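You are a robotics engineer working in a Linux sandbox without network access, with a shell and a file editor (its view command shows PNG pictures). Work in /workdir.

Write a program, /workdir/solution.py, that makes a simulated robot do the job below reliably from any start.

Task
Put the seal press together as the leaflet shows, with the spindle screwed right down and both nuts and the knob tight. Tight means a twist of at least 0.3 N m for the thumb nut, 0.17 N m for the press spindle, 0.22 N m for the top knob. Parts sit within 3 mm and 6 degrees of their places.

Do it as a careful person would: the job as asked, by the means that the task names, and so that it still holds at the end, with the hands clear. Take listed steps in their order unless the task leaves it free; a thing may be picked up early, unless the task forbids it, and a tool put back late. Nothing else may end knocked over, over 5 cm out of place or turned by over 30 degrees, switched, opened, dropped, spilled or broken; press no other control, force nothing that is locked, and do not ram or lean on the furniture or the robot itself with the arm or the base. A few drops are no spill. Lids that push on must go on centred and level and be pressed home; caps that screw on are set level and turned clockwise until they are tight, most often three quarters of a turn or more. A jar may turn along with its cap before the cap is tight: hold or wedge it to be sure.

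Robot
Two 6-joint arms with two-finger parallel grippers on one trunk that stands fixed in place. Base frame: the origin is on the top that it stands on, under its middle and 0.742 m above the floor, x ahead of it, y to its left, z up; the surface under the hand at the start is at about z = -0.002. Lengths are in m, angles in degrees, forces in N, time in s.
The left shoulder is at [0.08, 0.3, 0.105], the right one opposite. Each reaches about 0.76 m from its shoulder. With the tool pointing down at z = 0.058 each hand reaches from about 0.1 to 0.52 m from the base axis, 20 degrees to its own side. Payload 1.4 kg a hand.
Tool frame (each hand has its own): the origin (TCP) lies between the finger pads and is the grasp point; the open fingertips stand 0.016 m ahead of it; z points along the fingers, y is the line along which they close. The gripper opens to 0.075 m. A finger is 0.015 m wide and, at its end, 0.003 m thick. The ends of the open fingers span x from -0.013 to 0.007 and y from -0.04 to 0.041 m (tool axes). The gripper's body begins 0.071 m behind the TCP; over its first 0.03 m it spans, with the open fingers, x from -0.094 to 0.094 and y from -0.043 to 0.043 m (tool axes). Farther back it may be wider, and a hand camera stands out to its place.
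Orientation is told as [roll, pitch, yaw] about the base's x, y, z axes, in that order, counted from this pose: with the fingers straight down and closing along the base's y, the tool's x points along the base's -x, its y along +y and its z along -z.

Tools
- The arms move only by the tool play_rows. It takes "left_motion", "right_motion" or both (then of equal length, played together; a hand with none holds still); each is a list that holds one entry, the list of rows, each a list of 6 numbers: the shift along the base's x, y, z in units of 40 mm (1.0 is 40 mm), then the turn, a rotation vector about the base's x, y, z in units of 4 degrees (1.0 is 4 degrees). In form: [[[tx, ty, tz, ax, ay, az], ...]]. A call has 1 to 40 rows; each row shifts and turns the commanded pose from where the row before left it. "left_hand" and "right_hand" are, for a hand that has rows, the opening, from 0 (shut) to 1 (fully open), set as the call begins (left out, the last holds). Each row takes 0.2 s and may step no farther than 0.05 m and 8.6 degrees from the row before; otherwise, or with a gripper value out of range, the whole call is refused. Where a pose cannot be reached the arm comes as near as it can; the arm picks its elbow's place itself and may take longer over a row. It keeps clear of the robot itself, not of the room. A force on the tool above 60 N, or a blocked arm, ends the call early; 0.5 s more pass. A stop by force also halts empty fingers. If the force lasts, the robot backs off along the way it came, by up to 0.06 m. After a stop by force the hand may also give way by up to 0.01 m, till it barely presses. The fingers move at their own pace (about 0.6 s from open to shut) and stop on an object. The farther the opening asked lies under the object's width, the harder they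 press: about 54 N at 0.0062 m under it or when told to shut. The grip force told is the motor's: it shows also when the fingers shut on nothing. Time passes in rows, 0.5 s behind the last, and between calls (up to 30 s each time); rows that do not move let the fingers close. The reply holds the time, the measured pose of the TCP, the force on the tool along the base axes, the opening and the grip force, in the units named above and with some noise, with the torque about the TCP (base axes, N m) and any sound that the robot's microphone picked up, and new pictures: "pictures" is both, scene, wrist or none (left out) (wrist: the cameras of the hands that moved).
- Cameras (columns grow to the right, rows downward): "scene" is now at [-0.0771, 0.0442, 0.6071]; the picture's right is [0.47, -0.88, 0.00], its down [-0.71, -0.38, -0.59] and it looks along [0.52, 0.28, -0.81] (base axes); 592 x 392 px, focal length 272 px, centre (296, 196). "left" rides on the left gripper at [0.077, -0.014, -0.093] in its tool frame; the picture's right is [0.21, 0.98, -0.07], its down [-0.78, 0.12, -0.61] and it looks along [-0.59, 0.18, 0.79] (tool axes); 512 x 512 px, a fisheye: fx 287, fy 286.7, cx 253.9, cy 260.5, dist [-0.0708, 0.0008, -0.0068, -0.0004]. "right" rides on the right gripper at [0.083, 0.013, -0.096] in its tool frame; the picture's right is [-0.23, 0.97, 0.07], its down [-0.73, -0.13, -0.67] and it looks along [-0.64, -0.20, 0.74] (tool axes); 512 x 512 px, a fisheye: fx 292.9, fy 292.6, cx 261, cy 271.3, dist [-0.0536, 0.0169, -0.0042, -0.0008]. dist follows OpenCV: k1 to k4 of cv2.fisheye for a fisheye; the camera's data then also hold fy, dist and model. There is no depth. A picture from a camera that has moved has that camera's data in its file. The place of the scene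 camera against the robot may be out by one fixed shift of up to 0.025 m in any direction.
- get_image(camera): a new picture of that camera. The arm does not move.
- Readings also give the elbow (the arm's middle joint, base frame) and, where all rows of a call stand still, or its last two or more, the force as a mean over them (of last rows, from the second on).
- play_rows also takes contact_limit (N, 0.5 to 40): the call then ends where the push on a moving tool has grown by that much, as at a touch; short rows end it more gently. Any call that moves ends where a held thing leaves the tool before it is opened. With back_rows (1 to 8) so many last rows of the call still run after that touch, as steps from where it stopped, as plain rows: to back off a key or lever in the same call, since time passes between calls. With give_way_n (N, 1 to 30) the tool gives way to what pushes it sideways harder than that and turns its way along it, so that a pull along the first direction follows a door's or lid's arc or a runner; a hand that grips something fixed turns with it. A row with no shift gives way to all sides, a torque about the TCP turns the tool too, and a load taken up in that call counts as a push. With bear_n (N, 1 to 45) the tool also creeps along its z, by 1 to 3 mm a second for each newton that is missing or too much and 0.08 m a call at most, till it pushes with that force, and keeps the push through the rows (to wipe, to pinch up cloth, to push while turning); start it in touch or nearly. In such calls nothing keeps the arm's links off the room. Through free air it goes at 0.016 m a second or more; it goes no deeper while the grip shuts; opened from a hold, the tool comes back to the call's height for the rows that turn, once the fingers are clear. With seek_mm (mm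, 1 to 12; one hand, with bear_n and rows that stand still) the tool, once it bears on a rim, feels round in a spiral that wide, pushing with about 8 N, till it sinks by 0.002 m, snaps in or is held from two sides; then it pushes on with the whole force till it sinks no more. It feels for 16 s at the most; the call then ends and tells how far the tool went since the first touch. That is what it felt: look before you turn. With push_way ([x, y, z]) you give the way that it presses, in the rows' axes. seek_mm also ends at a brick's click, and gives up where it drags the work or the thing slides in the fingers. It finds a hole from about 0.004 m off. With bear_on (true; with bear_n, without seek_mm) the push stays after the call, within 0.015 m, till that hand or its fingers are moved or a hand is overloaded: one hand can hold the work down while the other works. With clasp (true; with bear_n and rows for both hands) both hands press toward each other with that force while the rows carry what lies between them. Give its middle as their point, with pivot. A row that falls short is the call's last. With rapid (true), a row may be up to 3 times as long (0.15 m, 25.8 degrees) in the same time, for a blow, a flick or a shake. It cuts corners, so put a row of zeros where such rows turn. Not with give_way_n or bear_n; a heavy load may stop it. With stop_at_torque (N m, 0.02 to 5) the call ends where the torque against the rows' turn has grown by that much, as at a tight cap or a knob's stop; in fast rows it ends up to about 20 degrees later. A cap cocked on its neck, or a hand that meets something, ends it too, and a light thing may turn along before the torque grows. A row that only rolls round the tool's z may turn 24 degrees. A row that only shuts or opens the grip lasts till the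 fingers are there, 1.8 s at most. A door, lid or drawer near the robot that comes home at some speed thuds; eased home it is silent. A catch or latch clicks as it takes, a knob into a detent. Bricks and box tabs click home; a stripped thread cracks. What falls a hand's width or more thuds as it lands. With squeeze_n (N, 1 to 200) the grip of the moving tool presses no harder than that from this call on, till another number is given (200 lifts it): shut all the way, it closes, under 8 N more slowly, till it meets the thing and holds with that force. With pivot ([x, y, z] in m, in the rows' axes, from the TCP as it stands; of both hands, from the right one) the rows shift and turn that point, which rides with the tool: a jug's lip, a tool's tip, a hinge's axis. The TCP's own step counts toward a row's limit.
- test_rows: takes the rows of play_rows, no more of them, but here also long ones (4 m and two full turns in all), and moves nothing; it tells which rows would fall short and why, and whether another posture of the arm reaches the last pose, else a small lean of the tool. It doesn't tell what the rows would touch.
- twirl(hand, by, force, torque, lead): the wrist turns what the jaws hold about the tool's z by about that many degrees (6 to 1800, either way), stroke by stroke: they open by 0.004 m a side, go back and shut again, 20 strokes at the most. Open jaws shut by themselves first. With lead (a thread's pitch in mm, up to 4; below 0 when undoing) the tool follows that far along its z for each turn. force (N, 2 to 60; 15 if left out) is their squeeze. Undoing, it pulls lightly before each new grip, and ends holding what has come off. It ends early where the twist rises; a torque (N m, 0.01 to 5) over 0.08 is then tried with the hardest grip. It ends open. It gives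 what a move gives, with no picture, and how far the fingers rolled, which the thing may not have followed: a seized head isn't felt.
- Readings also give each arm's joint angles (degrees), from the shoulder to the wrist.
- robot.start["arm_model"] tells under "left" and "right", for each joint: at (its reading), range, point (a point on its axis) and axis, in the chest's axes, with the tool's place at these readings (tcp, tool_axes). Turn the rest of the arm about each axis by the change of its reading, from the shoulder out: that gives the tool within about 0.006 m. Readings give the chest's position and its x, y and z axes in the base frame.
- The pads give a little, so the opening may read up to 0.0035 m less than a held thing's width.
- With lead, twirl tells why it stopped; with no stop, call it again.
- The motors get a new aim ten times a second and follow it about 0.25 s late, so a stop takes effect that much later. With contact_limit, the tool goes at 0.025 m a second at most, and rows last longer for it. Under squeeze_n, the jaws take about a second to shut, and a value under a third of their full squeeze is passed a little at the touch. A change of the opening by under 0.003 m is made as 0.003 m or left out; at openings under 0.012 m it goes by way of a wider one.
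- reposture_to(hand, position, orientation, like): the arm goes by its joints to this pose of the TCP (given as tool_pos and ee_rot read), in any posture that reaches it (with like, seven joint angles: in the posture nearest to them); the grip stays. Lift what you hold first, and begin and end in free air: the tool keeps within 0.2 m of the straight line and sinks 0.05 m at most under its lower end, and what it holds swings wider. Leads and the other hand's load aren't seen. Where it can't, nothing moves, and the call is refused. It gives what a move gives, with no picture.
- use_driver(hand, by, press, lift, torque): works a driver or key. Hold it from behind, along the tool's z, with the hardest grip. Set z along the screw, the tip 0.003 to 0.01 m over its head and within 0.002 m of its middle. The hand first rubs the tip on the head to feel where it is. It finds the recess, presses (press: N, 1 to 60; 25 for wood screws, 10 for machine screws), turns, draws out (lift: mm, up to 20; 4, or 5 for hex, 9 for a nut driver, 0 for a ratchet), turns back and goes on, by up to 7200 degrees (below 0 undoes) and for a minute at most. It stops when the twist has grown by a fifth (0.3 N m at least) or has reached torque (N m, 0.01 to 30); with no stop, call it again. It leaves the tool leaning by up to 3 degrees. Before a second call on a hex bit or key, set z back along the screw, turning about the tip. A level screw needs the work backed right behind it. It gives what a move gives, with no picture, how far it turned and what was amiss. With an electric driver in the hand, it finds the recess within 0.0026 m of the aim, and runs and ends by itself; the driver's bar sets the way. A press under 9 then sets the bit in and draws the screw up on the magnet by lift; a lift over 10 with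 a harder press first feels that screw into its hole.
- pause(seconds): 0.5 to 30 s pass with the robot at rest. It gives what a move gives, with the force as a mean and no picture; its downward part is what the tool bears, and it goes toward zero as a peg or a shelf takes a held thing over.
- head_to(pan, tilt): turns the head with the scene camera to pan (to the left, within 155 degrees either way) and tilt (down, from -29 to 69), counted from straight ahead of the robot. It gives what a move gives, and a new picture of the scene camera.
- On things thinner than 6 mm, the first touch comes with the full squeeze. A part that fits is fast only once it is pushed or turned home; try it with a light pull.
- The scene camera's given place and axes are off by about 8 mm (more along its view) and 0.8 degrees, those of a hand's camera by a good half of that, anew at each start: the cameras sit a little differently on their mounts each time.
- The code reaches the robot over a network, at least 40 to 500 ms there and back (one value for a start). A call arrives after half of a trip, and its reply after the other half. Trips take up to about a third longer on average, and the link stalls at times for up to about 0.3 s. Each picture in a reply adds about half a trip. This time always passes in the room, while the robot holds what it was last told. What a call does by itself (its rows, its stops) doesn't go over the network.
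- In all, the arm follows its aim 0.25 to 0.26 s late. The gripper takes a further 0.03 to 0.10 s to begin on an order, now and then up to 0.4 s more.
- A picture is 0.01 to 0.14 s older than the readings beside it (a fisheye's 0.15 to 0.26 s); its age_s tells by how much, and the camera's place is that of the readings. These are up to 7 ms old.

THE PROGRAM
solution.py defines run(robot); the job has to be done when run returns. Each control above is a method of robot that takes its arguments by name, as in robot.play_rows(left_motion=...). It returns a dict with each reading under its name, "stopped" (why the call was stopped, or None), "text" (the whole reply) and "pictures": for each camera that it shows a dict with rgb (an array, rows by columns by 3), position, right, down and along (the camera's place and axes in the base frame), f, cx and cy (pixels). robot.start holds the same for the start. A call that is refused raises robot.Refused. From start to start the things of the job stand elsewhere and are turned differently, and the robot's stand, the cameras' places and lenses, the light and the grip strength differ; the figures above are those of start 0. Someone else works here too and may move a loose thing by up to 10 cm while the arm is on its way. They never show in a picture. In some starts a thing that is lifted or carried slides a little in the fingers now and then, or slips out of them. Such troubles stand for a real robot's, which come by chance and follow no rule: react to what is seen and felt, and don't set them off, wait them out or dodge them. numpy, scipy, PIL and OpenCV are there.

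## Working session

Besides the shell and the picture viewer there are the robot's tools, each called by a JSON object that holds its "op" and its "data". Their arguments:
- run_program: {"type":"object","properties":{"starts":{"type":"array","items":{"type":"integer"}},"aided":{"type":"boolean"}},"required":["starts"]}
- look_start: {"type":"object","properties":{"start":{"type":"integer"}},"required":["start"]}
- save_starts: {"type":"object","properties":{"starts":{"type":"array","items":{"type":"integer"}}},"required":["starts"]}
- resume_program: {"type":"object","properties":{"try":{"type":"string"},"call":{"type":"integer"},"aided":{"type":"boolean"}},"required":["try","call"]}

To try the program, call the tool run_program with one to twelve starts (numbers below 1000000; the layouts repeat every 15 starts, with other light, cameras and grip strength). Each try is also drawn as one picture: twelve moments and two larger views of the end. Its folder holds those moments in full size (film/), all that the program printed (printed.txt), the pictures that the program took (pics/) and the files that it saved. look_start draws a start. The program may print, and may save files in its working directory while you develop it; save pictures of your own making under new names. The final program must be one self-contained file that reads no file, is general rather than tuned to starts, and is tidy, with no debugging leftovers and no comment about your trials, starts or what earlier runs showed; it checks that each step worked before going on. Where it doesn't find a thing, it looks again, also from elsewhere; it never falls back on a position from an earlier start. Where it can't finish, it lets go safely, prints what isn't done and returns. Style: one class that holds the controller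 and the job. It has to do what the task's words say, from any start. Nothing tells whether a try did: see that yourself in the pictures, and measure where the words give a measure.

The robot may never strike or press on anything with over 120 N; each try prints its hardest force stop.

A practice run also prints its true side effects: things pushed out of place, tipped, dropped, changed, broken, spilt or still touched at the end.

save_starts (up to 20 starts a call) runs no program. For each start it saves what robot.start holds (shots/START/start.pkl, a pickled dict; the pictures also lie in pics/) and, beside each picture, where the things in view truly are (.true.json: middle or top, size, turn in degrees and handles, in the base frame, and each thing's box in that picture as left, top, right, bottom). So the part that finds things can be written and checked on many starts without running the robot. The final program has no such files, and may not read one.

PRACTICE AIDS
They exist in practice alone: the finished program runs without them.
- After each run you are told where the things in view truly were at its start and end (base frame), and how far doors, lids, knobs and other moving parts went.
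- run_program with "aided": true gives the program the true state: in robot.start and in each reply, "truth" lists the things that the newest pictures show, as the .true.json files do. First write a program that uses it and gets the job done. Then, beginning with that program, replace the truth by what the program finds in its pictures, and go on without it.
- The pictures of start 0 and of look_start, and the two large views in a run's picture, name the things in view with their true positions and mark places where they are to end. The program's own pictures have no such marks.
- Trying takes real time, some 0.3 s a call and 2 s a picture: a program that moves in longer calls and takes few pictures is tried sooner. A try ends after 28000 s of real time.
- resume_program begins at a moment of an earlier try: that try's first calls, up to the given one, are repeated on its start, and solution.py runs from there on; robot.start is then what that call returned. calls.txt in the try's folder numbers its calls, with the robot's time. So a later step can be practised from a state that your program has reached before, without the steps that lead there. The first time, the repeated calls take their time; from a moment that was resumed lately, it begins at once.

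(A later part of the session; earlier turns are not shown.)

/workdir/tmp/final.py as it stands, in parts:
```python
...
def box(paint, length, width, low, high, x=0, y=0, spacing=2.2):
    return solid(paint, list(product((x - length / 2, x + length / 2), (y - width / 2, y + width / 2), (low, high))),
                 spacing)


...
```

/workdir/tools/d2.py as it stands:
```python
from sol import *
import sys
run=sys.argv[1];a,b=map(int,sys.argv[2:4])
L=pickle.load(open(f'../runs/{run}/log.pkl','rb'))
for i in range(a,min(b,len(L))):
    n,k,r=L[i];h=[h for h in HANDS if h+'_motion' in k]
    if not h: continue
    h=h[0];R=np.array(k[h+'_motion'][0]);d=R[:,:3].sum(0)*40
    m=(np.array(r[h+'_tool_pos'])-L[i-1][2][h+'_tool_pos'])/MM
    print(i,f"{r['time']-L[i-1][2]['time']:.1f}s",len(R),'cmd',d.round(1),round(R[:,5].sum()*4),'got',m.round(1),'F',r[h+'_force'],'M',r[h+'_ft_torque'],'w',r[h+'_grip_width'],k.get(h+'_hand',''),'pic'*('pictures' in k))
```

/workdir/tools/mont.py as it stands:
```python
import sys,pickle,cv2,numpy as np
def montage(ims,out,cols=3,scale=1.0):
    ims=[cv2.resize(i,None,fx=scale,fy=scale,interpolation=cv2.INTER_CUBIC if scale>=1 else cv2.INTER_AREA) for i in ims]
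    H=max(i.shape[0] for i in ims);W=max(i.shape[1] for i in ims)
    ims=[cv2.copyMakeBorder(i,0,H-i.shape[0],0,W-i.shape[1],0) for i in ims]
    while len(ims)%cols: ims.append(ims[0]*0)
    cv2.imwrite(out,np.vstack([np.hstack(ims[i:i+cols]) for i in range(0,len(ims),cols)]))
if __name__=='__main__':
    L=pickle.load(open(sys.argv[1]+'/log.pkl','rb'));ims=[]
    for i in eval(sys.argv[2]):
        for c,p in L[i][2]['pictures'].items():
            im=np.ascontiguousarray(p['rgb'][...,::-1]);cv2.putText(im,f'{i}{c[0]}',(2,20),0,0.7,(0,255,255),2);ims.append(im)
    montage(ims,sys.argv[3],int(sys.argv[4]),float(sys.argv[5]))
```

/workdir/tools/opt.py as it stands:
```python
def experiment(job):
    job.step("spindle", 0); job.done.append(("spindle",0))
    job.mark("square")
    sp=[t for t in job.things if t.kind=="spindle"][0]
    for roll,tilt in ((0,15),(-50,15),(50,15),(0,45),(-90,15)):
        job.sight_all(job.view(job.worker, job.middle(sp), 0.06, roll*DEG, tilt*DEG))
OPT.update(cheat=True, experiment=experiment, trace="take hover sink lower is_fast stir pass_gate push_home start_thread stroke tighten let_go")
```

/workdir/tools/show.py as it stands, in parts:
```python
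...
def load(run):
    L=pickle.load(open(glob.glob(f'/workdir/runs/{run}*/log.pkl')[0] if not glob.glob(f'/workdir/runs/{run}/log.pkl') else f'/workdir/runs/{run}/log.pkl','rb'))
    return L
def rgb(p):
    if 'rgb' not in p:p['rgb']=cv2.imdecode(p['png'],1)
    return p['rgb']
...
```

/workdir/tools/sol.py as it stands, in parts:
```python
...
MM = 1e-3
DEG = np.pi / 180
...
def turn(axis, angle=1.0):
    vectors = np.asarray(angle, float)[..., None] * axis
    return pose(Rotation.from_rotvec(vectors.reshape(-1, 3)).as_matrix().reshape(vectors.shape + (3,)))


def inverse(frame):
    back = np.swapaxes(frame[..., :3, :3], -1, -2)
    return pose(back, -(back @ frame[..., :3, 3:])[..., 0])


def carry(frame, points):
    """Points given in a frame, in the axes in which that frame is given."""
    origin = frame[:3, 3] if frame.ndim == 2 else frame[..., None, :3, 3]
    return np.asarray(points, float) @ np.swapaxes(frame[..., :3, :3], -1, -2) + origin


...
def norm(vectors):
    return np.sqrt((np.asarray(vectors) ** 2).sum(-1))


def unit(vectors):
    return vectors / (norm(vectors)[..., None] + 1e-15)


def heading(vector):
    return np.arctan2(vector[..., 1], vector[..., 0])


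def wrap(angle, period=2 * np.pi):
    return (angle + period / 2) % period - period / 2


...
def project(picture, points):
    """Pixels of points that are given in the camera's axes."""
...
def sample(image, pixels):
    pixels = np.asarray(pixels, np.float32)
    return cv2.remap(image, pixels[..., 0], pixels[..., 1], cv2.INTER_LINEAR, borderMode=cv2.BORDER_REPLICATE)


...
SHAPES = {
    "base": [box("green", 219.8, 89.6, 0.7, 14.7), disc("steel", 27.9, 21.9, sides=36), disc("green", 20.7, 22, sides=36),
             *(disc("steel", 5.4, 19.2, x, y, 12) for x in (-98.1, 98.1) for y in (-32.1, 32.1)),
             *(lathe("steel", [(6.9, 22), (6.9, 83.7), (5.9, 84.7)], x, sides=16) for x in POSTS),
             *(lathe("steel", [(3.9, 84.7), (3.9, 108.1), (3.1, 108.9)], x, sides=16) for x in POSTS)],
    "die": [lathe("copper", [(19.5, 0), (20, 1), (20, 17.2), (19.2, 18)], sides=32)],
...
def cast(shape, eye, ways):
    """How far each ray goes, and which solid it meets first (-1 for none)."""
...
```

View /workdir/tmp/a.png

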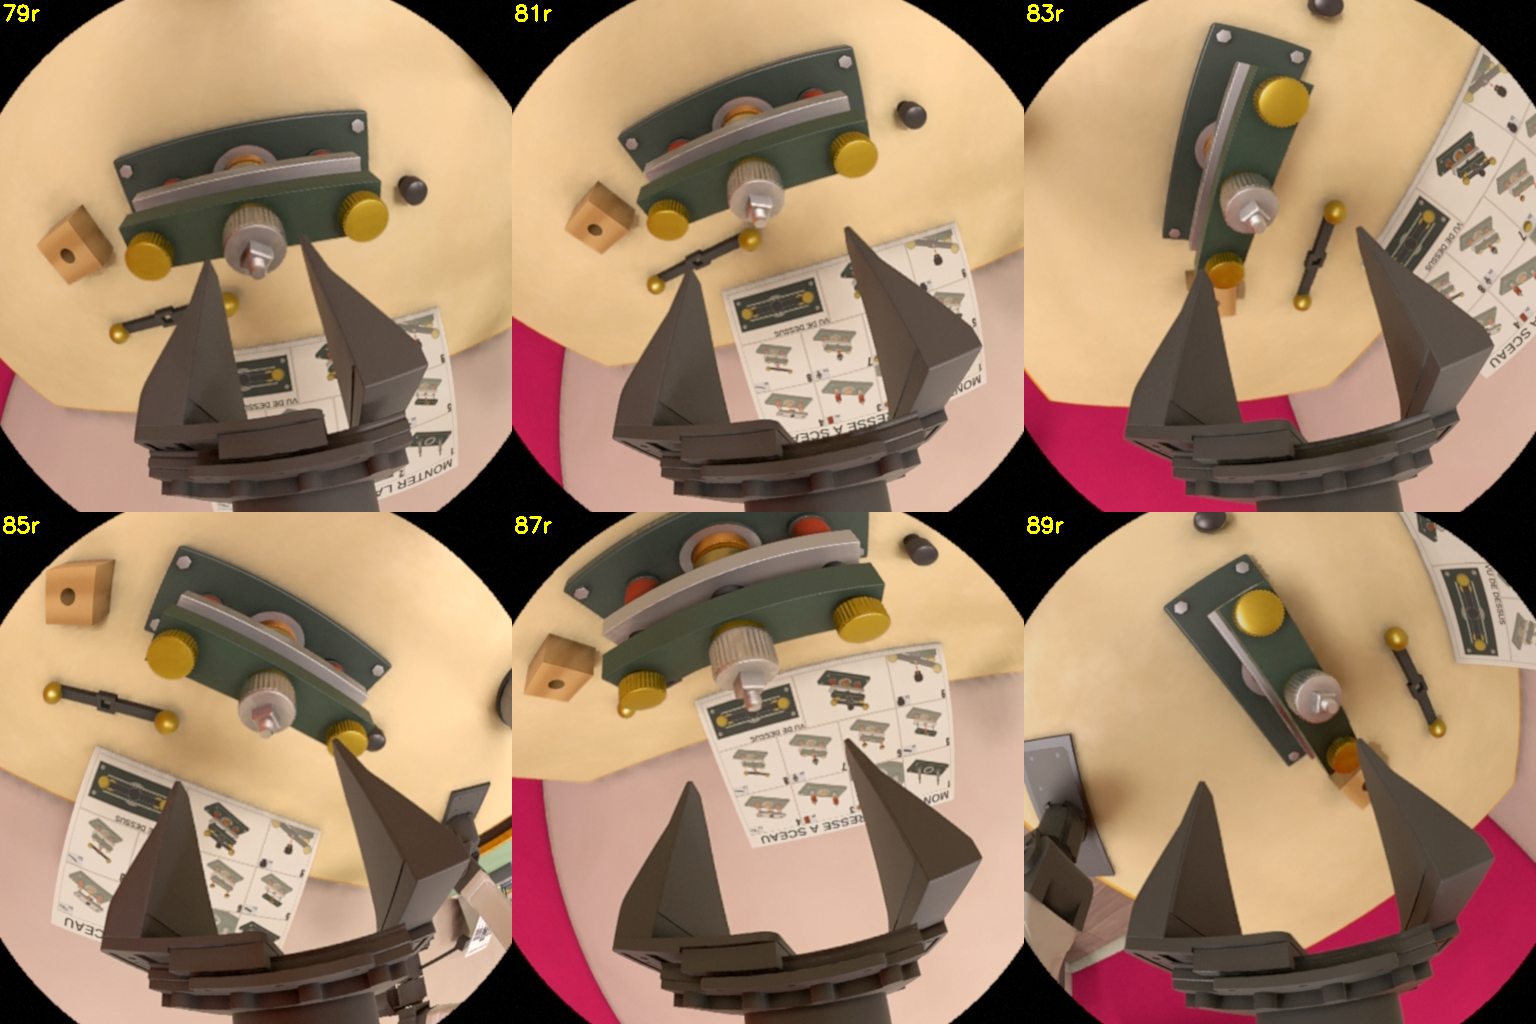

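```bash
cd /workdir && for r in 012_start5 012_start6; do echo $r; grep -E "< (stroke|sink|tighten)|MARK" runs/$r/dev.txt | awk '{n=substr($1,2)+0} n>=150 && n<=427' | sed -E 's/ w ([0-9.]+) F.*\[([^]]*)\] yaw/ \1 [\2] yaw/' | grep -v " 3[89]\.\| 4[0-9]\." | cut -c1-90 | tail -42; done
```

```text
012_start5
[172 287s] === MARK bridge cpu 12 wall 282
[195 331s]  < sink True 35.5 [0.31 -0.131 0.108] yaw -52.0 tilt 1
[198 335s]  < sink True 35.5 [0.311 -0.131 0.091] yaw -52.0 tilt 1
[201 338s]  < sink False 35.5 [0.311 -0.131 0.089] yaw -52.0 tilt 1
[204 343s] === MARK nut cpu 14 wall 353
[225 380s]  < sink False 25.3 [0.349 -0.178 0.111] yaw -21.0 tilt 0
[226 386s]  < stroke True 25.3 [0.349 -0.178 0.11] yaw 165.0 tilt 0
[234 404s] < stroke True 37.1 [0.349 -0.178 0.11] yaw 164.0 tilt 0
[236 411s] < stroke True 25.9 [0.349 -0.178 0.11] yaw -73.0 tilt 0
[240 426s] < stroke True 25.8 [0.349 -0.178 0.109] yaw 51.0 tilt 0
[244 441s] < stroke True 25.9 [0.349 -0.178 0.108] yaw 173.0 tilt 0
[248 455s] < stroke True 25.8 [0.349 -0.178 0.107] yaw -66.0 tilt 0
[252 470s] < stroke True 25.4 [0.349 -0.178 0.106] yaw 59.0 tilt 0
[256 484s] < stroke True 25.9 [0.349 -0.178 0.105] yaw -178.0 tilt 0
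[260 498s] < stroke True 25.9 [0.349 -0.178 0.105] yaw -55.0 tilt 0
[264 514s] < stroke True 25.9 [0.349 -0.178 0.104] yaw 66.0 tilt 0
[268 527s] < stroke False 25.9 [0.349 -0.178 0.103] yaw -107.0 tilt 0
[291 559s] < stroke False 25.9 [0.349 -0.178 0.103] yaw -119.0 tilt 0
[311 585s] < tighten (-0.9599,False) 13.0 [0.349 -0.178 0.103] yaw -120.0 tilt 0
[312 589s] < stroke True 12.6 [0.349 -0.178 0.103] yaw -120.0 tilt 0
[314 596s] < stroke True 0.0 [0.349 -0.178 0.103] yaw -120.0 tilt 0
[318 611s] < stroke True 0.5 [0.349 -0.178 0.103] yaw -120.0 tilt 0
[322 621s] < stroke False 25.8 [0.349 -0.178 0.103] yaw -120.0 tilt 0
[331 634s] === MARK nut cpu 17 wall 682
[349 666s]  < sink False 25.3 [0.272 -0.083 0.111] yaw 84.0 tilt 0
[350 672s]  < stroke True 25.3 [0.272 -0.083 0.11] yaw -89.0 tilt 0
[358 689s] < stroke True 37.1 [0.272 -0.083 0.11] yaw -90.0 tilt 0
[360 697s] < stroke True 25.8 [0.272 -0.083 0.11] yaw 34.0 tilt 0
[364 711s] < stroke True 25.9 [0.272 -0.083 0.109] yaw 156.0 tilt 0
[368 726s] < stroke True 25.8 [0.272 -0.083 0.108] yaw -83.0 tilt 0
[376 754s] < stroke True 25.8 [0.272 -0.083 0.106] yaw 162.0 tilt 0
[380 768s] < stroke True 25.9 [0.272 -0.083 0.105] yaw -77.0 tilt 0
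[388 798s] < stroke True 25.6 [0.272 -0.083 0.104] yaw 168.0 tilt 0
[392 812s] < stroke False 25.9 [0.272 -0.083 0.103] yaw -12.0 tilt 0
[415 846s] < stroke False 26.2 [0.272 -0.083 0.103] yaw -25.0 tilt 0
[427 862s] === MARK spindle cpu 19 wall 933
012_start6
[177 252s] === MARK bridge cpu 11 wall 258
[198 286s]  < sink False 34.1 [0.261 0.192 0.108] yaw 89.0 tilt 0
[200 289s]  < sink False 34.1 [0.262 0.192 0.106] yaw 89.0 tilt 0
[210 300s]  < sink True 34.1 [0.263 0.191 0.101] yaw 89.0 tilt 0
[212 302s]  < sink True 34.1 [0.262 0.191 0.086] yaw 89.0 tilt 0
[214 304s]  < sink False 34.1 [0.262 0.191 0.084] yaw 89.0 tilt 0
[217 308s] === MARK nut cpu 12 wall 316
[241 342s]  < sink False 24.9 [0.262 0.133 0.104] yaw 151.0 tilt 0
[242 348s]  < stroke True 24.9 [0.262 0.133 0.103] yaw -27.0 tilt 0
[248 366s]  < sink False 25.1 [0.262 0.133 0.104] yaw 150.0 tilt 0
[249 373s]  < stroke True 24.9 [0.262 0.133 0.103] yaw -28.0 tilt 0
[258 396s]  < sink False 24.9 [0.262 0.133 0.104] yaw 150.0 tilt 0
[259 402s]  < stroke True 24.9 [0.262 0.133 0.103] yaw -28.0 tilt 0
[267 419s] < stroke True 36.7 [0.262 0.133 0.103] yaw -29.0 tilt 0
[269 426s] < stroke True 24.9 [0.262 0.133 0.102] yaw 93.0 tilt 0
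[271 432s] < stroke True 37.8 [0.262 0.133 0.102] yaw 94.0 tilt 0
[273 441s] < stroke True 24.9 [0.262 0.133 0.101] yaw -143.0 tilt 0
[275 447s] < stroke True 37.8 [0.262 0.133 0.101] yaw -144.0 tilt 0
[277 453s] < stroke True 24.9 [0.262 0.133 0.101] yaw -22.0 tilt 0
[279 460s] < stroke True 37.8 [0.262 0.133 0.101] yaw -18.0 tilt 0
[281 468s] < stroke True 24.6 [0.262 0.133 0.1] yaw 103.0 tilt 0
[283 474s] < stroke True 37.6 [0.262 0.133 0.1] yaw 103.0 tilt 0
[285 481s] < stroke True 24.9 [0.262 0.133 0.099] yaw -135.0 tilt 0
[287 488s] < stroke True 37.8 [0.262 0.133 0.099] yaw -129.0 tilt 0
[289 497s] < stroke True 24.6 [0.262 0.133 0.098] yaw -7.0 tilt 0
[291 503s] < stroke True 37.6 [0.262 0.133 0.098] yaw -8.0 tilt 0
[293 508s] < stroke False 24.9 [0.262 0.133 0.098] yaw -153.0 tilt 0
[295 511s]  < stroke True 37.8 [0.262 0.133 0.098] yaw -150.0 tilt 0
[300 516s] < tighten (0.1745,True) 37.8 [0.262 0.133 0.098] yaw -164.0 tilt 0
[302 518s] === MARK nut cpu 15 wall 552
[323 548s]  < sink False 24.6 [0.263 0.251 0.104] yaw 76.0 tilt 0
[324 556s]  < stroke True 24.6 [0.263 0.251 0.103] yaw -108.0 tilt 0
[338 584s]  < sink False 24.6 [0.263 0.251 0.104] yaw 77.0 tilt 0
[339 591s]  < stroke True 24.6 [0.263 0.251 0.103] yaw -111.0 tilt 0
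[345 610s]  < sink False 24.6 [0.263 0.251 0.104] yaw 76.0 tilt 0
[346 616s]  < stroke True 24.6 [0.263 0.251 0.103] yaw -107.0 tilt 0
[358 643s]  < sink False 24.2 [0.265 0.252 0.105] yaw 76.0 tilt 2
[359 649s]  < stroke True 24.2 [0.264 0.252 0.104] yaw -112.0 tilt 5
[370 674s]  < sink False 24.2 [0.262 0.254 0.105] yaw 77.0 tilt 6
[371 681s]  < stroke True 24.0 [0.263 0.251 0.103] yaw -110.0 tilt 0
[375 688s] === MARK end cpu 17 wall 750
```

```bash
cd /workdir/tools; python3 show.py 013_start5 "[79,81,83,85,87,89]" 4 "200,140,128,150" 3 0
```

```text
(no output)
```

View /workdir/tmp/a.png

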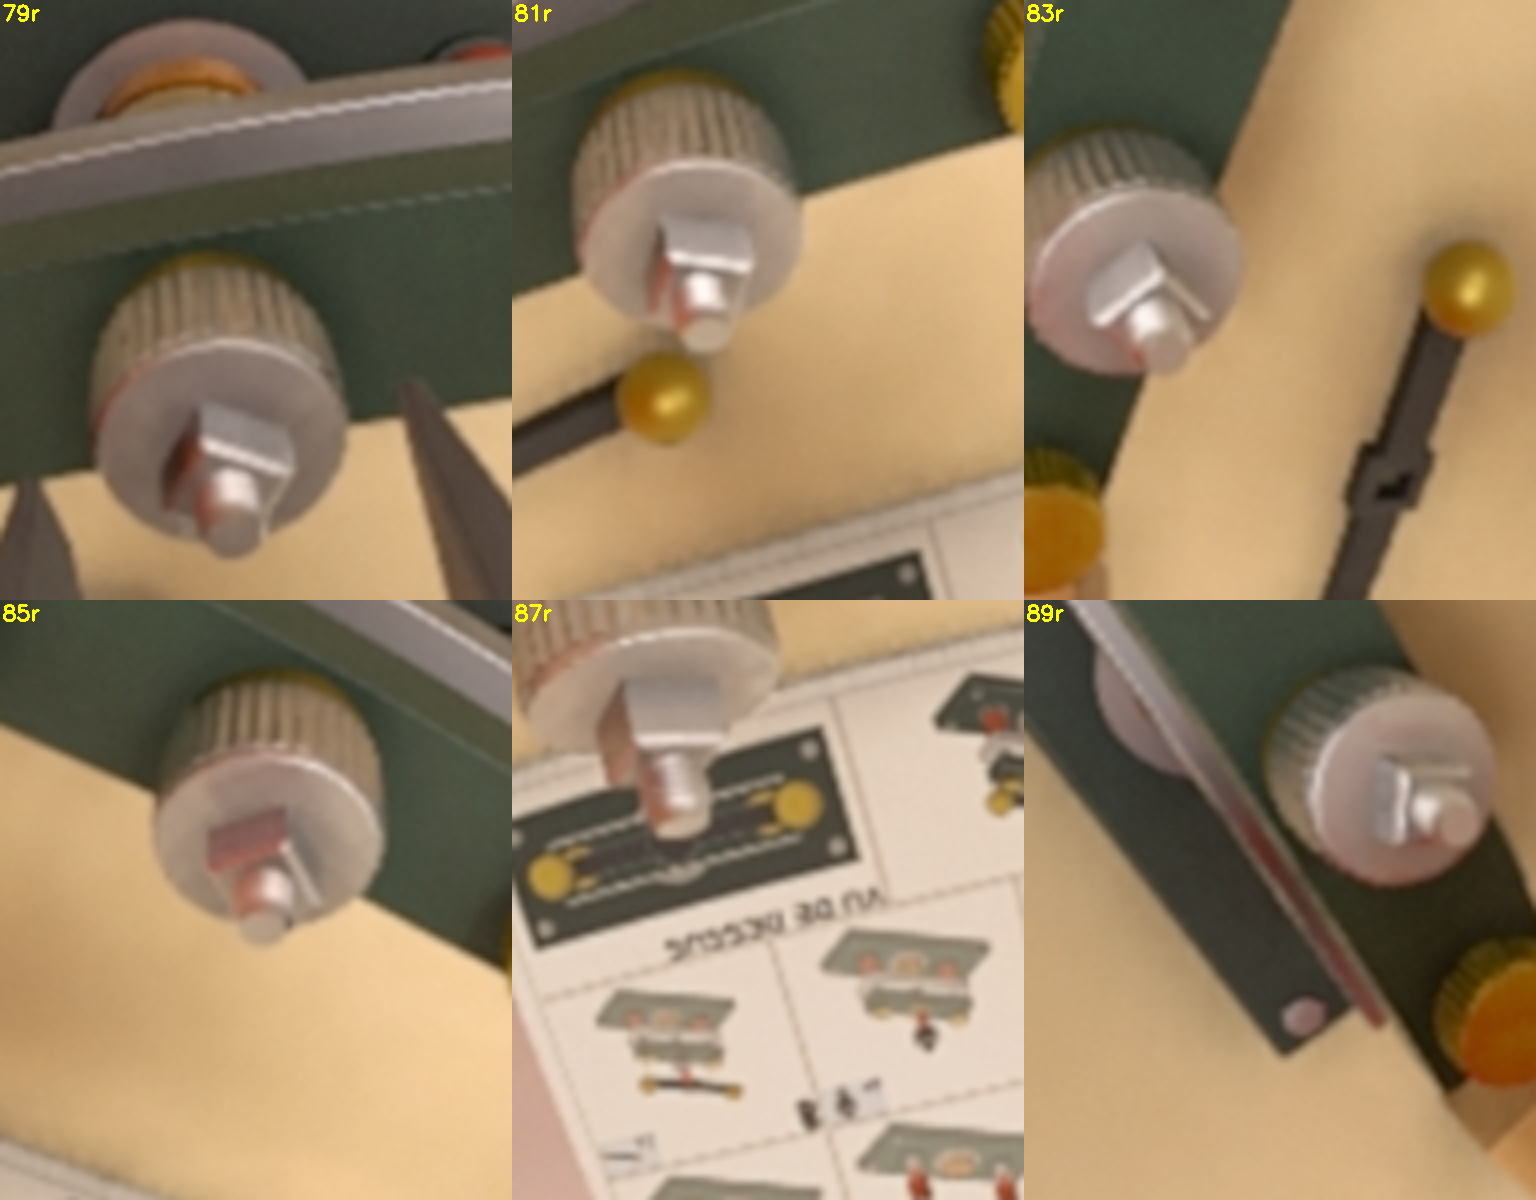

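```bash
cd /workdir/tools; cat >> d2.py <<'E'
E
sed -i "s/,'pic'\*('pictures' in k))/,'pic'*('pictures' in k),'yaw',r[h+'_ee_rot'][2],[(t['yaw']) for t in r.get('truth') or [] if norm(np.subtract(t['centre'],r[h+'_tool_pos']))<.04 and t['name'] in('thumb nut','press spindle','top knob')])/" d2.py; python3 d2.py 012_start5 268 292 | cut -d' ' -f1,4- | sed 's/  */ /g';python3 d2.py 012_start5 392 427 | cut -d' ' -f1,4- | sed 's/  */ /g'
```

```text
268 cmd [ 2.7 -3.4 0.8] -240 got [ 2.4 -2.3 -1.9] F [-6.1, -0.1, -0.1] M [-0.02, -0.15, -0.32] w 0.0259 yaw -35.2 [-107.0]
269 cmd [0. 0. 0.] 0 got [-0.8 -0.6 -0.1] F [0.8, -0.5, -0.8] M [0.05, 0.03, -0.04] w 0.0389 0.5185291770942394 yaw -33.5 [-107.0]
270 cmd [-1.7 1.7 -0.4] 83 got [-2.7 1.6 -0.8] F [2.3, 1.3, -0.3] M [0.07, 0.04, -0.03] w 0.0389 yaw 48.6 [-107.0]
271 cmd [0. 0. 0.] 0 got [ 0.7 -0.4 0.1] F [0.8, -0.2, 0.1] M [0.09, 0.13, -0.03] w 0.0251 0.0 yaw 49.9 [-107.0]
272 cmd [ 3.7 2.8 -1.6] -8 got [ 1.3 -1.4 -0.3] F [-4.4, -1.5, 0.1] M [-0.13, -0.08, 0.46] w 0.0253 yaw 45.9 [-109.0]
273 cmd [-3.1 -0.5 0.6] -5 got [-0.2 0.3 0.2] F [-0.6, -1.0, 1.5] M [0.0, 0.02, 0.44] w 0.0253 yaw 41.4 [-111.0]
274 cmd [-0.8 -0.5 0.2] -5 got [ 0.1 -0.2 0.1] F [-3.6, -0.7, -0.7] M [-0.07, -0.03, 0.61] w 0.0253 yaw 36.8 [-114.0]
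275 cmd [ 0.1 -0.1 0.1] -5 got [-0.4 -0.2 0. ] F [-5.0, -1.6, -0.4] M [0.05, -0.07, 0.6] w 0.0254 yaw 32.5 [-116.0]
276 cmd [ 0.1 -0.1 0.1] -5 got [0.8 0.2 0.1] F [-3.8, -1.1, -0.3] M [-0.11, -0.03, 0.61] w 0.0256 yaw 27.2 [-116.0]
277 cmd [-1.2 -0.6 0.2] -5 got [0. 0.3 0. ] F [4.7, 1.2, 2.8] M [-0.02, 0.03, 0.55] w 0.0258 yaw 22.1 [-117.0]
278 cmd [1.4 0.4 1. ] -5 got [0.2 0.1 0.4] F [5.0, 1.9, 1.3] M [-0.06, 0.01, 0.45] w 0.0258 yaw 16.4 [-117.0]
279 cmd [ 1.3 0.4 -0.2] -5 got [ 0.7 0. -0.1] F [-1.2, -0.9, 0.4] M [-0.05, 0.03, 0.37] w 0.0258 yaw 11.0 [-117.0]
280 cmd [ 0.1 -0.1 0.1] -5 got [0.5 0.4 0.3] F [4.1, 0.8, 1.8] M [0.03, 0.03, 0.27] w 0.0254 yaw 5.6 [-117.0]
281 cmd [ 0.1 -0.1 0.1] -5 got [ 1.1 -0.1 0.2] F [4.4, 0.7, 1.9] M [0.05, 0.02, 0.34] w 0.0253 yaw 0.7 [-117.0]
282 cmd [ 0.1 -0.1 0.1] -5 got [-0.5 -0.4 0. ] F [4.5, 1.9, 3.0] M [-0.11, 0.02, 0.5] w 0.0251 yaw -3.6 [-117.0]
283 cmd [ 0.1 -0.1 0.1] -5 got [-0.2 -0.4 0.1] F [4.8, 2.2, 1.0] M [-0.09, 0.01, 0.53] w 0.0253 yaw -8.1 [-117.0]
284 cmd [ 0.1 -0.1 0.1] -5 got [-0.4 0.1 0.1] F [3.9, 1.6, 3.4] M [-0.09, 0.02, 0.52] w 0.0253 yaw -13.1 [-118.0]
285 cmd [ 0.1 -0.1 0.1] -5 got [ 0.6 -0.3 -0.1] F [5.2, 0.8, 3.1] M [-0.03, -0.02, 0.56] w 0.0254 yaw -17.9 [-118.0]
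286 cmd [ 0.1 -0.1 0.1] -5 got [-0.5 -0.1 0.2] F [3.0, 2.2, 0.7] M [-0.07, -0.05, 0.62] w 0.0258 yaw -22.7 [-118.0]
287 cmd [ 0.1 -0.1 0.2] -5 got [-0.7 0.4 0.4] F [3.7, 0.8, 2.4] M [0.0, 0.03, 0.47] w 0.0258 yaw -28.3 [-118.0]
288 cmd [0. 0. 0.] 0 got [ 1.2 1.9 -0.3] F [-2.1, -1.7, -0.8] M [0.02, 0.02, 0.04] w 0.0387 0.5173333333333334 yaw -31.7 [-119.0]
289 cmd [-2.4 1.9 0. ] 176 got [-3.4 -0.3 0.5] F [2.8, 1.7, 1.9] M [-0.03, 0.0, -0.03] w 0.0387 yaw 141.9 [-119.0]
290 cmd [0. 0. 0.] 0 got [ 0.9 0.6 -0.4] F [-0.9, 1.3, 1.2] M [-0.13, 0.01, -0.1] w 0.0259 0.0 yaw 143.0 [-119.0]
291 cmd [ 2.6 -1.8 0.9] -240 got [ 0.2 -0.3 -0.7] F [1.8, 1.1, 3.1] M [0.03, 0.0, -0.3] w 0.0259 yaw 124.5 [-119.0]
392 cmd [ 4. -1.7 1.9] -239 got [ 4.6 -2.4 -0.1] F [-3.6, -1.7, 0.4] M [-0.16, -0.04, -0.29] w 0.0259 yaw -30.2 [-12.0]
393 cmd [0. 0. 0.] 0 got [-0.7 -1.1 0.1] F [1.4, 1.1, -0.5] M [0.0, 0.05, -0.02] w 0.0389 0.5185242720019606 yaw -27.8 [-12.0]
394 cmd [-3.3 1.5 -0.8] 101 got [-4.8 2.3 -1.4] F [-1.0, -1.7, -1.9] M [0.07, 0.07, -0.04] w 0.0389 yaw 72.2 [-12.0]
395 cmd [0. 0. 0.] 0 got [ 1.6 -0.9 -0.2] F [0.7, 1.9, -0.1] M [0.04, -0.01, -0.07] w 0.0258 0.0 yaw 73.2 [-12.0]
396 cmd [ 3.1 2.9 -1.5] -9 got [ 2. 0.5 -0.2] F [-3.7, -3.1, 0.1] M [-0.05, -0.03, 0.32] w 0.0254 yaw 67.7 [-12.0]
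397 cmd [-2.5 -1.3 0.5] -5 got [-0.1 0.5 0. ] F [-2.4, -2.7, 0.7] M [0.01, 0.08, 0.39] w 0.0254 yaw 63.8 [-12.0]
398 cmd [-0.7 -1. 0.2] -5 got [0.1 0. 0.1] F [-2.6, -2.9, -0.5] M [0.01, 0.0, 0.4] w 0.0253 yaw 58.8 [-12.0]
399 cmd [ 0.1 -0.1 0.1] -5 got [0.2 0. 0.1] F [-2.7, -1.9, 0.2] M [-0.05, -0.11, 0.48] w 0.0251 yaw 53.6 [-14.0]
400 cmd [0.2 0. 0.1] -5 got [0.1 0.2 0.2] F [-1.1, -2.7, -0.1] M [0.08, 0.17, 0.38] w 0.0253 yaw 48.4 [-16.0]
401 cmd [-1.1 -1.3 0.3] -5 got [ 0.1 -1. 0.3] F [2.6, 4.8, 1.5] M [-0.08, -0.05, 0.55] w 0.0253 yaw 44.3 [-17.0]
402 cmd [1.3 1.1 0.9] -5 got [0.2 0.1 0.1] F [3.1, 4.2, 2.0] M [-0.04, -0.01, 0.64] w 0.0253 yaw 39.9 [-20.0]
403 cmd [ 1.1 0.9 -0.2] -5 got [0.5 0.3 0.1] F [1.9, 2.1, 0.6] M [-0.03, -0.01, 0.62] w 0.0254 yaw 34.9 [-22.0]
404 cmd [ 0.2 -0. 0.1] -5 got [0.2 0.1 0.1] F [3.3, 2.3, 1.4] M [0.02, -0.01, 0.57] w 0.0258 yaw 29.8 [-22.0]
405 cmd [ 0.2 -0. 0.1] -5 got [-0.2 -0.1 0.1] F [4.0, 3.0, 0.2] M [0.04, 0.02, 0.49] w 0.0258 yaw 24.4 [-23.0]
406 cmd [ 0.2 -0. 0.1] -5 got [-0.4 -0.2 0.1] F [2.5, 3.2, 1.2] M [0.0, 0.02, 0.41] w 0.0258 yaw 19.1 [-23.0]
407 cmd [ 0.2 -0. 0.1] -5 got [0.2 0.2 0. ] F [1.1, -1.3, 0.1] M [0.06, 0.01, 0.32] w 0.0258 yaw 13.6 [-23.0]
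408 cmd [ 0.1 -0.1 0.1] -5 got [ 0.9 -0.3 0.3] F [3.6, 2.8, 0.9] M [0.0, 0.04, 0.26] w 0.0254 yaw 7.9 [-23.0]
409 cmd [ 0.1 -0.1 0.1] -5 got [0.1 0. 0.1] F [2.7, 2.5, 1.3] M [0.08, 0.02, 0.35] w 0.0253 yaw 3.6 [-23.0]
410 cmd [ 0.1 -0.1 0.1] -5 got [-0.2 -0.1 0.2] F [2.6, 2.4, 0.8] M [-0.03, -0.02, 0.49] w 0.0253 yaw -0.6 [-23.0]
411 cmd [ 0.1 -0.1 0.2] -5 got [ 0.5 -0.3 0.2] F [2.5, 3.1, 1.9] M [-0.03, -0.08, 0.56] w 0.0253 yaw -4.7 [-25.0]
412 cmd [0. 0. 0.] 0 got [-1.1 1.5 -0.7] F [0.1, 0.4, -1.9] M [0.01, 0.03, 0.05] w 0.0382 0.5106666666666667 yaw -8.9 [-25.0]
413 cmd [-3. 0.9 -0. ] 176 got [-2.8 -2.1 0.2] F [2.3, 2.1, 1.2] M [-0.04, 0.03, -0.02] w 0.0382 yaw 164.5 [-25.0]
414 cmd [0. 0. 0.] 0 got [0.2 2.6 0.2] F [-0.5, -2.2, -0.6] M [0.01, 0.02, 0.01] w 0.0258 0.0 yaw 165.9 [-25.0]
415 cmd [3. 0. 1.6] -240 got [-0.8 0.3 -0.1] F [1.6, 2.2, 1.4] M [-0.01, -0.02, -0.16] w 0.0262 yaw 158.9 [-25.0]
416 cmd [0. 0. 0.] 0 got [-0.1 0.7 0.1] F [0.9, 1.3, 0.7] M [-0.06, 0.03, -0.04] w 0.039 0.5185242720019606 yaw 161.2 [-25.0]
417 cmd [-0.4 -1. -2.6] -89 got [ 1.2 -0.4 -2.5] F [-0.4, -0.3, 0.6] M [0.04, -0.03, 0.04] w 0.039 yaw 73.6 [-25.0]
418 cmd [0. 0. 0.] 0 got [0. 0.1 0. ] F [-0.9, -1.5, -0.5] M [0.03, 0.0, 0.04] w 0.0256 0.0 yaw 72.7 [-25.0]
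419 cmd [ 2.2 -3.9 0.9] -9 got [ 0.7 -2.4 0.1] F [-2.2, -1.6, -0.6] M [0.04, 0.05, 0.52] w 0.0258 yaw 67.2 [-25.0]
420 cmd [ 0.1 -0. -0. ] -5 got [-0.1 -0.5 -0.2] F [0.2, 0.3, 1.3] M [0.0, 0.04, 0.38] w 0.0258 yaw 61.4 [-25.0]
421 cmd [ 0.1 -0. 0. ] -5 got [-0.2 -0.3 0.2] F [-0.4, 0.3, 1.0] M [-0.02, 0.03, 0.36] w 0.0258 yaw 56.0 [-25.0]
422 cmd [ 0.1 -0. 0. ] -5 got [0.6 0.5 0.1] F [-3.7, -1.1, -0.2] M [-0.05, 0.03, 0.42] w 0.0254 yaw 50.9 [-25.0]
423 cmd [ 0.2 -0. 0. ] -5 got [0.4 0.2 0. ] F [0.3, -0.4, 1.4] M [0.01, 0.13, 0.38] w 0.0253 yaw 46.5 [-25.0]
424 cmd [-1.1 -1.3 0.2] -5 got [ 0.4 -0.4 0.3] F [1.4, 4.5, 0.7] M [-0.18, -0.16, 0.77] w 0.0259 yaw 42.6 [-26.0]
425 cmd [0. 0. 0.] 0 got [-2.5 -1. -1. ] F [1.4, 0.6, -0.4] M [0.08, 0.03, 0.07] w 0.0389 0.5186666666666666 yaw 38.5 [-26.0]
426 cmd [-0. 0.1 28. ] -1 got [ 0.9 0.5 29.2] F [-2.5, -2.4, -2.3] M [0.05, 0.01, 0.04] w 0.0389 yaw 37.4 []
```

```bash
cd /workdir/tools; cat > sq.py <<'E'
from sol import *
from show import load,rgb
SPINS=np.arange(45)*2*DEG
def square_marks(picture, frame):
    tone, square, scores = np.sqrt(picture["light"]), SHAPES["spindle"][2], []
    for turned in frame @ turn(Z, SPINS):
        sights = square.points - inverse(turned)[:3, 3]
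        seen = cast(SHAPES["spindle"], inverse(turned)[:3, 3], unit(sights))[0] > norm(sights) - 0.5 * MM
        pixels, ahead = project(picture, carry(turned, [square.points[seen], (square.points + square.runs)[seen]]))
        along = unit(ahead - pixels)[:, None]
        line = pixels[:, None] + np.arange(-2, 2.1)[:, None] * along[..., ::-1] * [1, -1]
        before, after = sample(tone, line - along), sample(tone, line + along)
        scores.append((norm(np.diff(before + after, axis=1)).max(1) - norm(after - before).max(1)).mean())
    return np.array(scores)
for run in sys.argv[1:]:
  L=load(run);tot=0
  for i,(n,k,r) in enumerate(L):
    for f in r.get('fits',[]):
        if f['kind']=='spindle' and f['ok'] and not f['held'] and norm(f['frame'][:3,3])<.25:
            p=r['pictures'][f['camera']];p['light']=cv2.GaussianBlur((rgb(p).astype(np.float32)/160)**2.2,(0,0),.7)
            s=square_marks(p,f['frame']);W=f['eye']@f['frame'];y0=heading(W[:,0])
            t=[t['yaw'] for t in r['truth'] if t['name']=='press spindle']
            if not t: continue
            print(run,i,'d %.2f'%norm(f['frame'][:3,3]),'err',round(wrap(y0+SPINS[s.argmax()]-t[0]*DEG,np.pi/2)/DEG,1),'peak %.3f mean %.3f'%(s.max(),s.mean()))
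E
python3 sq.py 013_start5 012_start5 012_start6 012_start8 012_start10
```

```text
013_start5 2 d 0.23 err -4.4 peak 0.128 mean 0.040
013_start5 5 d 0.20 err -4.9 peak 0.159 mean 0.050
013_start5 7 d 0.19 err -3.7 peak 0.171 mean 0.052
013_start5 37 d 0.19 err -3.4 peak 0.136 mean 0.049
013_start5 79 d 0.18 err -3.6 peak 0.187 mean 0.055
013_start5 81 d 0.20 err -3.6 peak 0.159 mean 0.045
013_start5 83 d 0.20 err 4.4 peak 0.190 mean 0.055
013_start5 85 d 0.20 err -1.6 peak 0.114 mean 0.040
013_start5 87 d 0.17 err 0.4 peak 0.217 mean 0.088
013_start5 89 d 0.22 err 2.4 peak 0.096 mean 0.022
012_start5 206 d 0.24 err 9.7 peak 0.154 mean 0.062
012_start5 220 d 0.24 err -1.8 peak 0.159 mean 0.069
012_start5 222 d 0.24 err -4.0 peak 0.126 mean 0.052
012_start5 429 d 0.23 err -5.0 peak 0.126 mean 0.043
012_start5 432 d 0.20 err -4.1 peak 0.181 mean 0.051
012_start5 434 d 0.19 err -3.0 peak 0.183 mean 0.055
012_start6 97 d 0.24 err -1.1 peak 0.147 mean 0.056
```

```bash
cd /workdir/tools; cat > sq2.py <<'E'
import sys;runs=sys.argv[1:];sys.argv=sys.argv[:1]
from sq import *
V=[]
for run in runs:
  for i,(n,k,r) in enumerate(load(run)):
    for f in r.get('fits',[]):
        t=[t['yaw'] for t in r.get('truth',[]) if t['name']=='press spindle']
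        if f['kind']=='spindle' and f['ok'] and not f['held'] and norm(f['frame'][:3,3])<.25 and t:
            p=r['pictures'][f['camera']];p['light']=cv2.GaussianBlur((rgb(p).astype(np.float32)/160)**2.2,(0,0),.7)
            V.append((p,f['frame'],heading((f['eye']@f['frame'])[:,0])-t[0]*DEG))
for w,top in product((11,11.6,12.2),(58.4,59.2,60,61)):
    SHAPES['spindle'][2]=box('square',w,w,49.9,top,spacing=1.5)
    S=[square_marks(p,F) for p,F,y in V];e=np.array([wrap(y+SPINS[s.argmax()],np.pi/2)/DEG for s,(p,F,y) in zip(S,V)])
    e2=np.array([wrap(y+np.angle((s**2*np.exp(4j*SPINS)).sum())/4,np.pi/2)/DEG for s,(p,F,y) in zip(S,V)])
    print(w,top,'peak %.3f'%np.mean([s.max() for s in S]),'rms %.1f %.1f'%(np.sqrt((e**2).mean()),np.sqrt((e2**2).mean())),e.round())
E
python3 sq2.py 013_start5 012_start6
```

```text
11 58.4 peak 0.160 rms 2.3 1.5 [-4. -1.  0. -1. -2. -2.  2.  0.  2.  4.  1.]
11 59.2 peak 0.153 rms 2.3 1.9 [-2. -1.  2. -1. -2.  0. -2.  0. -6.  0.  3.]
11 60 peak 0.139 rms 3.3 2.0 [ 2. -3.  0. -3.  4.  0. -2.  0.  2. -8. -3.]
11 61 peak 0.121 rms 4.1 3.0 [ 2. -1.  2.  5.  2. -2. -2.  6.  6. -8.  1.]
11.6 58.4 peak 0.147 rms 3.1 1.5 [-2. -5. -4.  1. -4. -4.  2. -4.  0.  2. -3.]
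11.6 59.2 peak 0.148 rms 3.4 1.6 [-4. -3.  0.  1. -2. -4. -2. -4. -2.  4.  7.]
11.6 60 peak 0.138 rms 4.6 1.9 [-4.  1. -4. 11.  0. -4. -4.  0. -4.  0. -7.]
11.6 61 peak 0.119 rms 4.7 2.5 [-0. -3. -2.  3.  0. -4. -4.  8.  4. -8.  7.]
12.2 58.4 peak 0.136 rms 5.1 1.6 [-6. -7. -6. -5. -4. -4.  2. -4. -2.  2. -9.]
12.2 59.2 peak 0.143 rms 4.9 1.8 [-2. -7. -4.  9. -4. -4. -2.  0. -2.  2. -9.]
12.2 60 peak 0.138 rms 4.2 2.2 [-4.  5. -2. -1. -2. -4. -2.  4. -2.  4. -9.]
12.2 61 peak 0.120 rms 4.1 3.0 [-0. -1. -4. -1. -2. -2.  0.  8.  2.  2. -9.]
```

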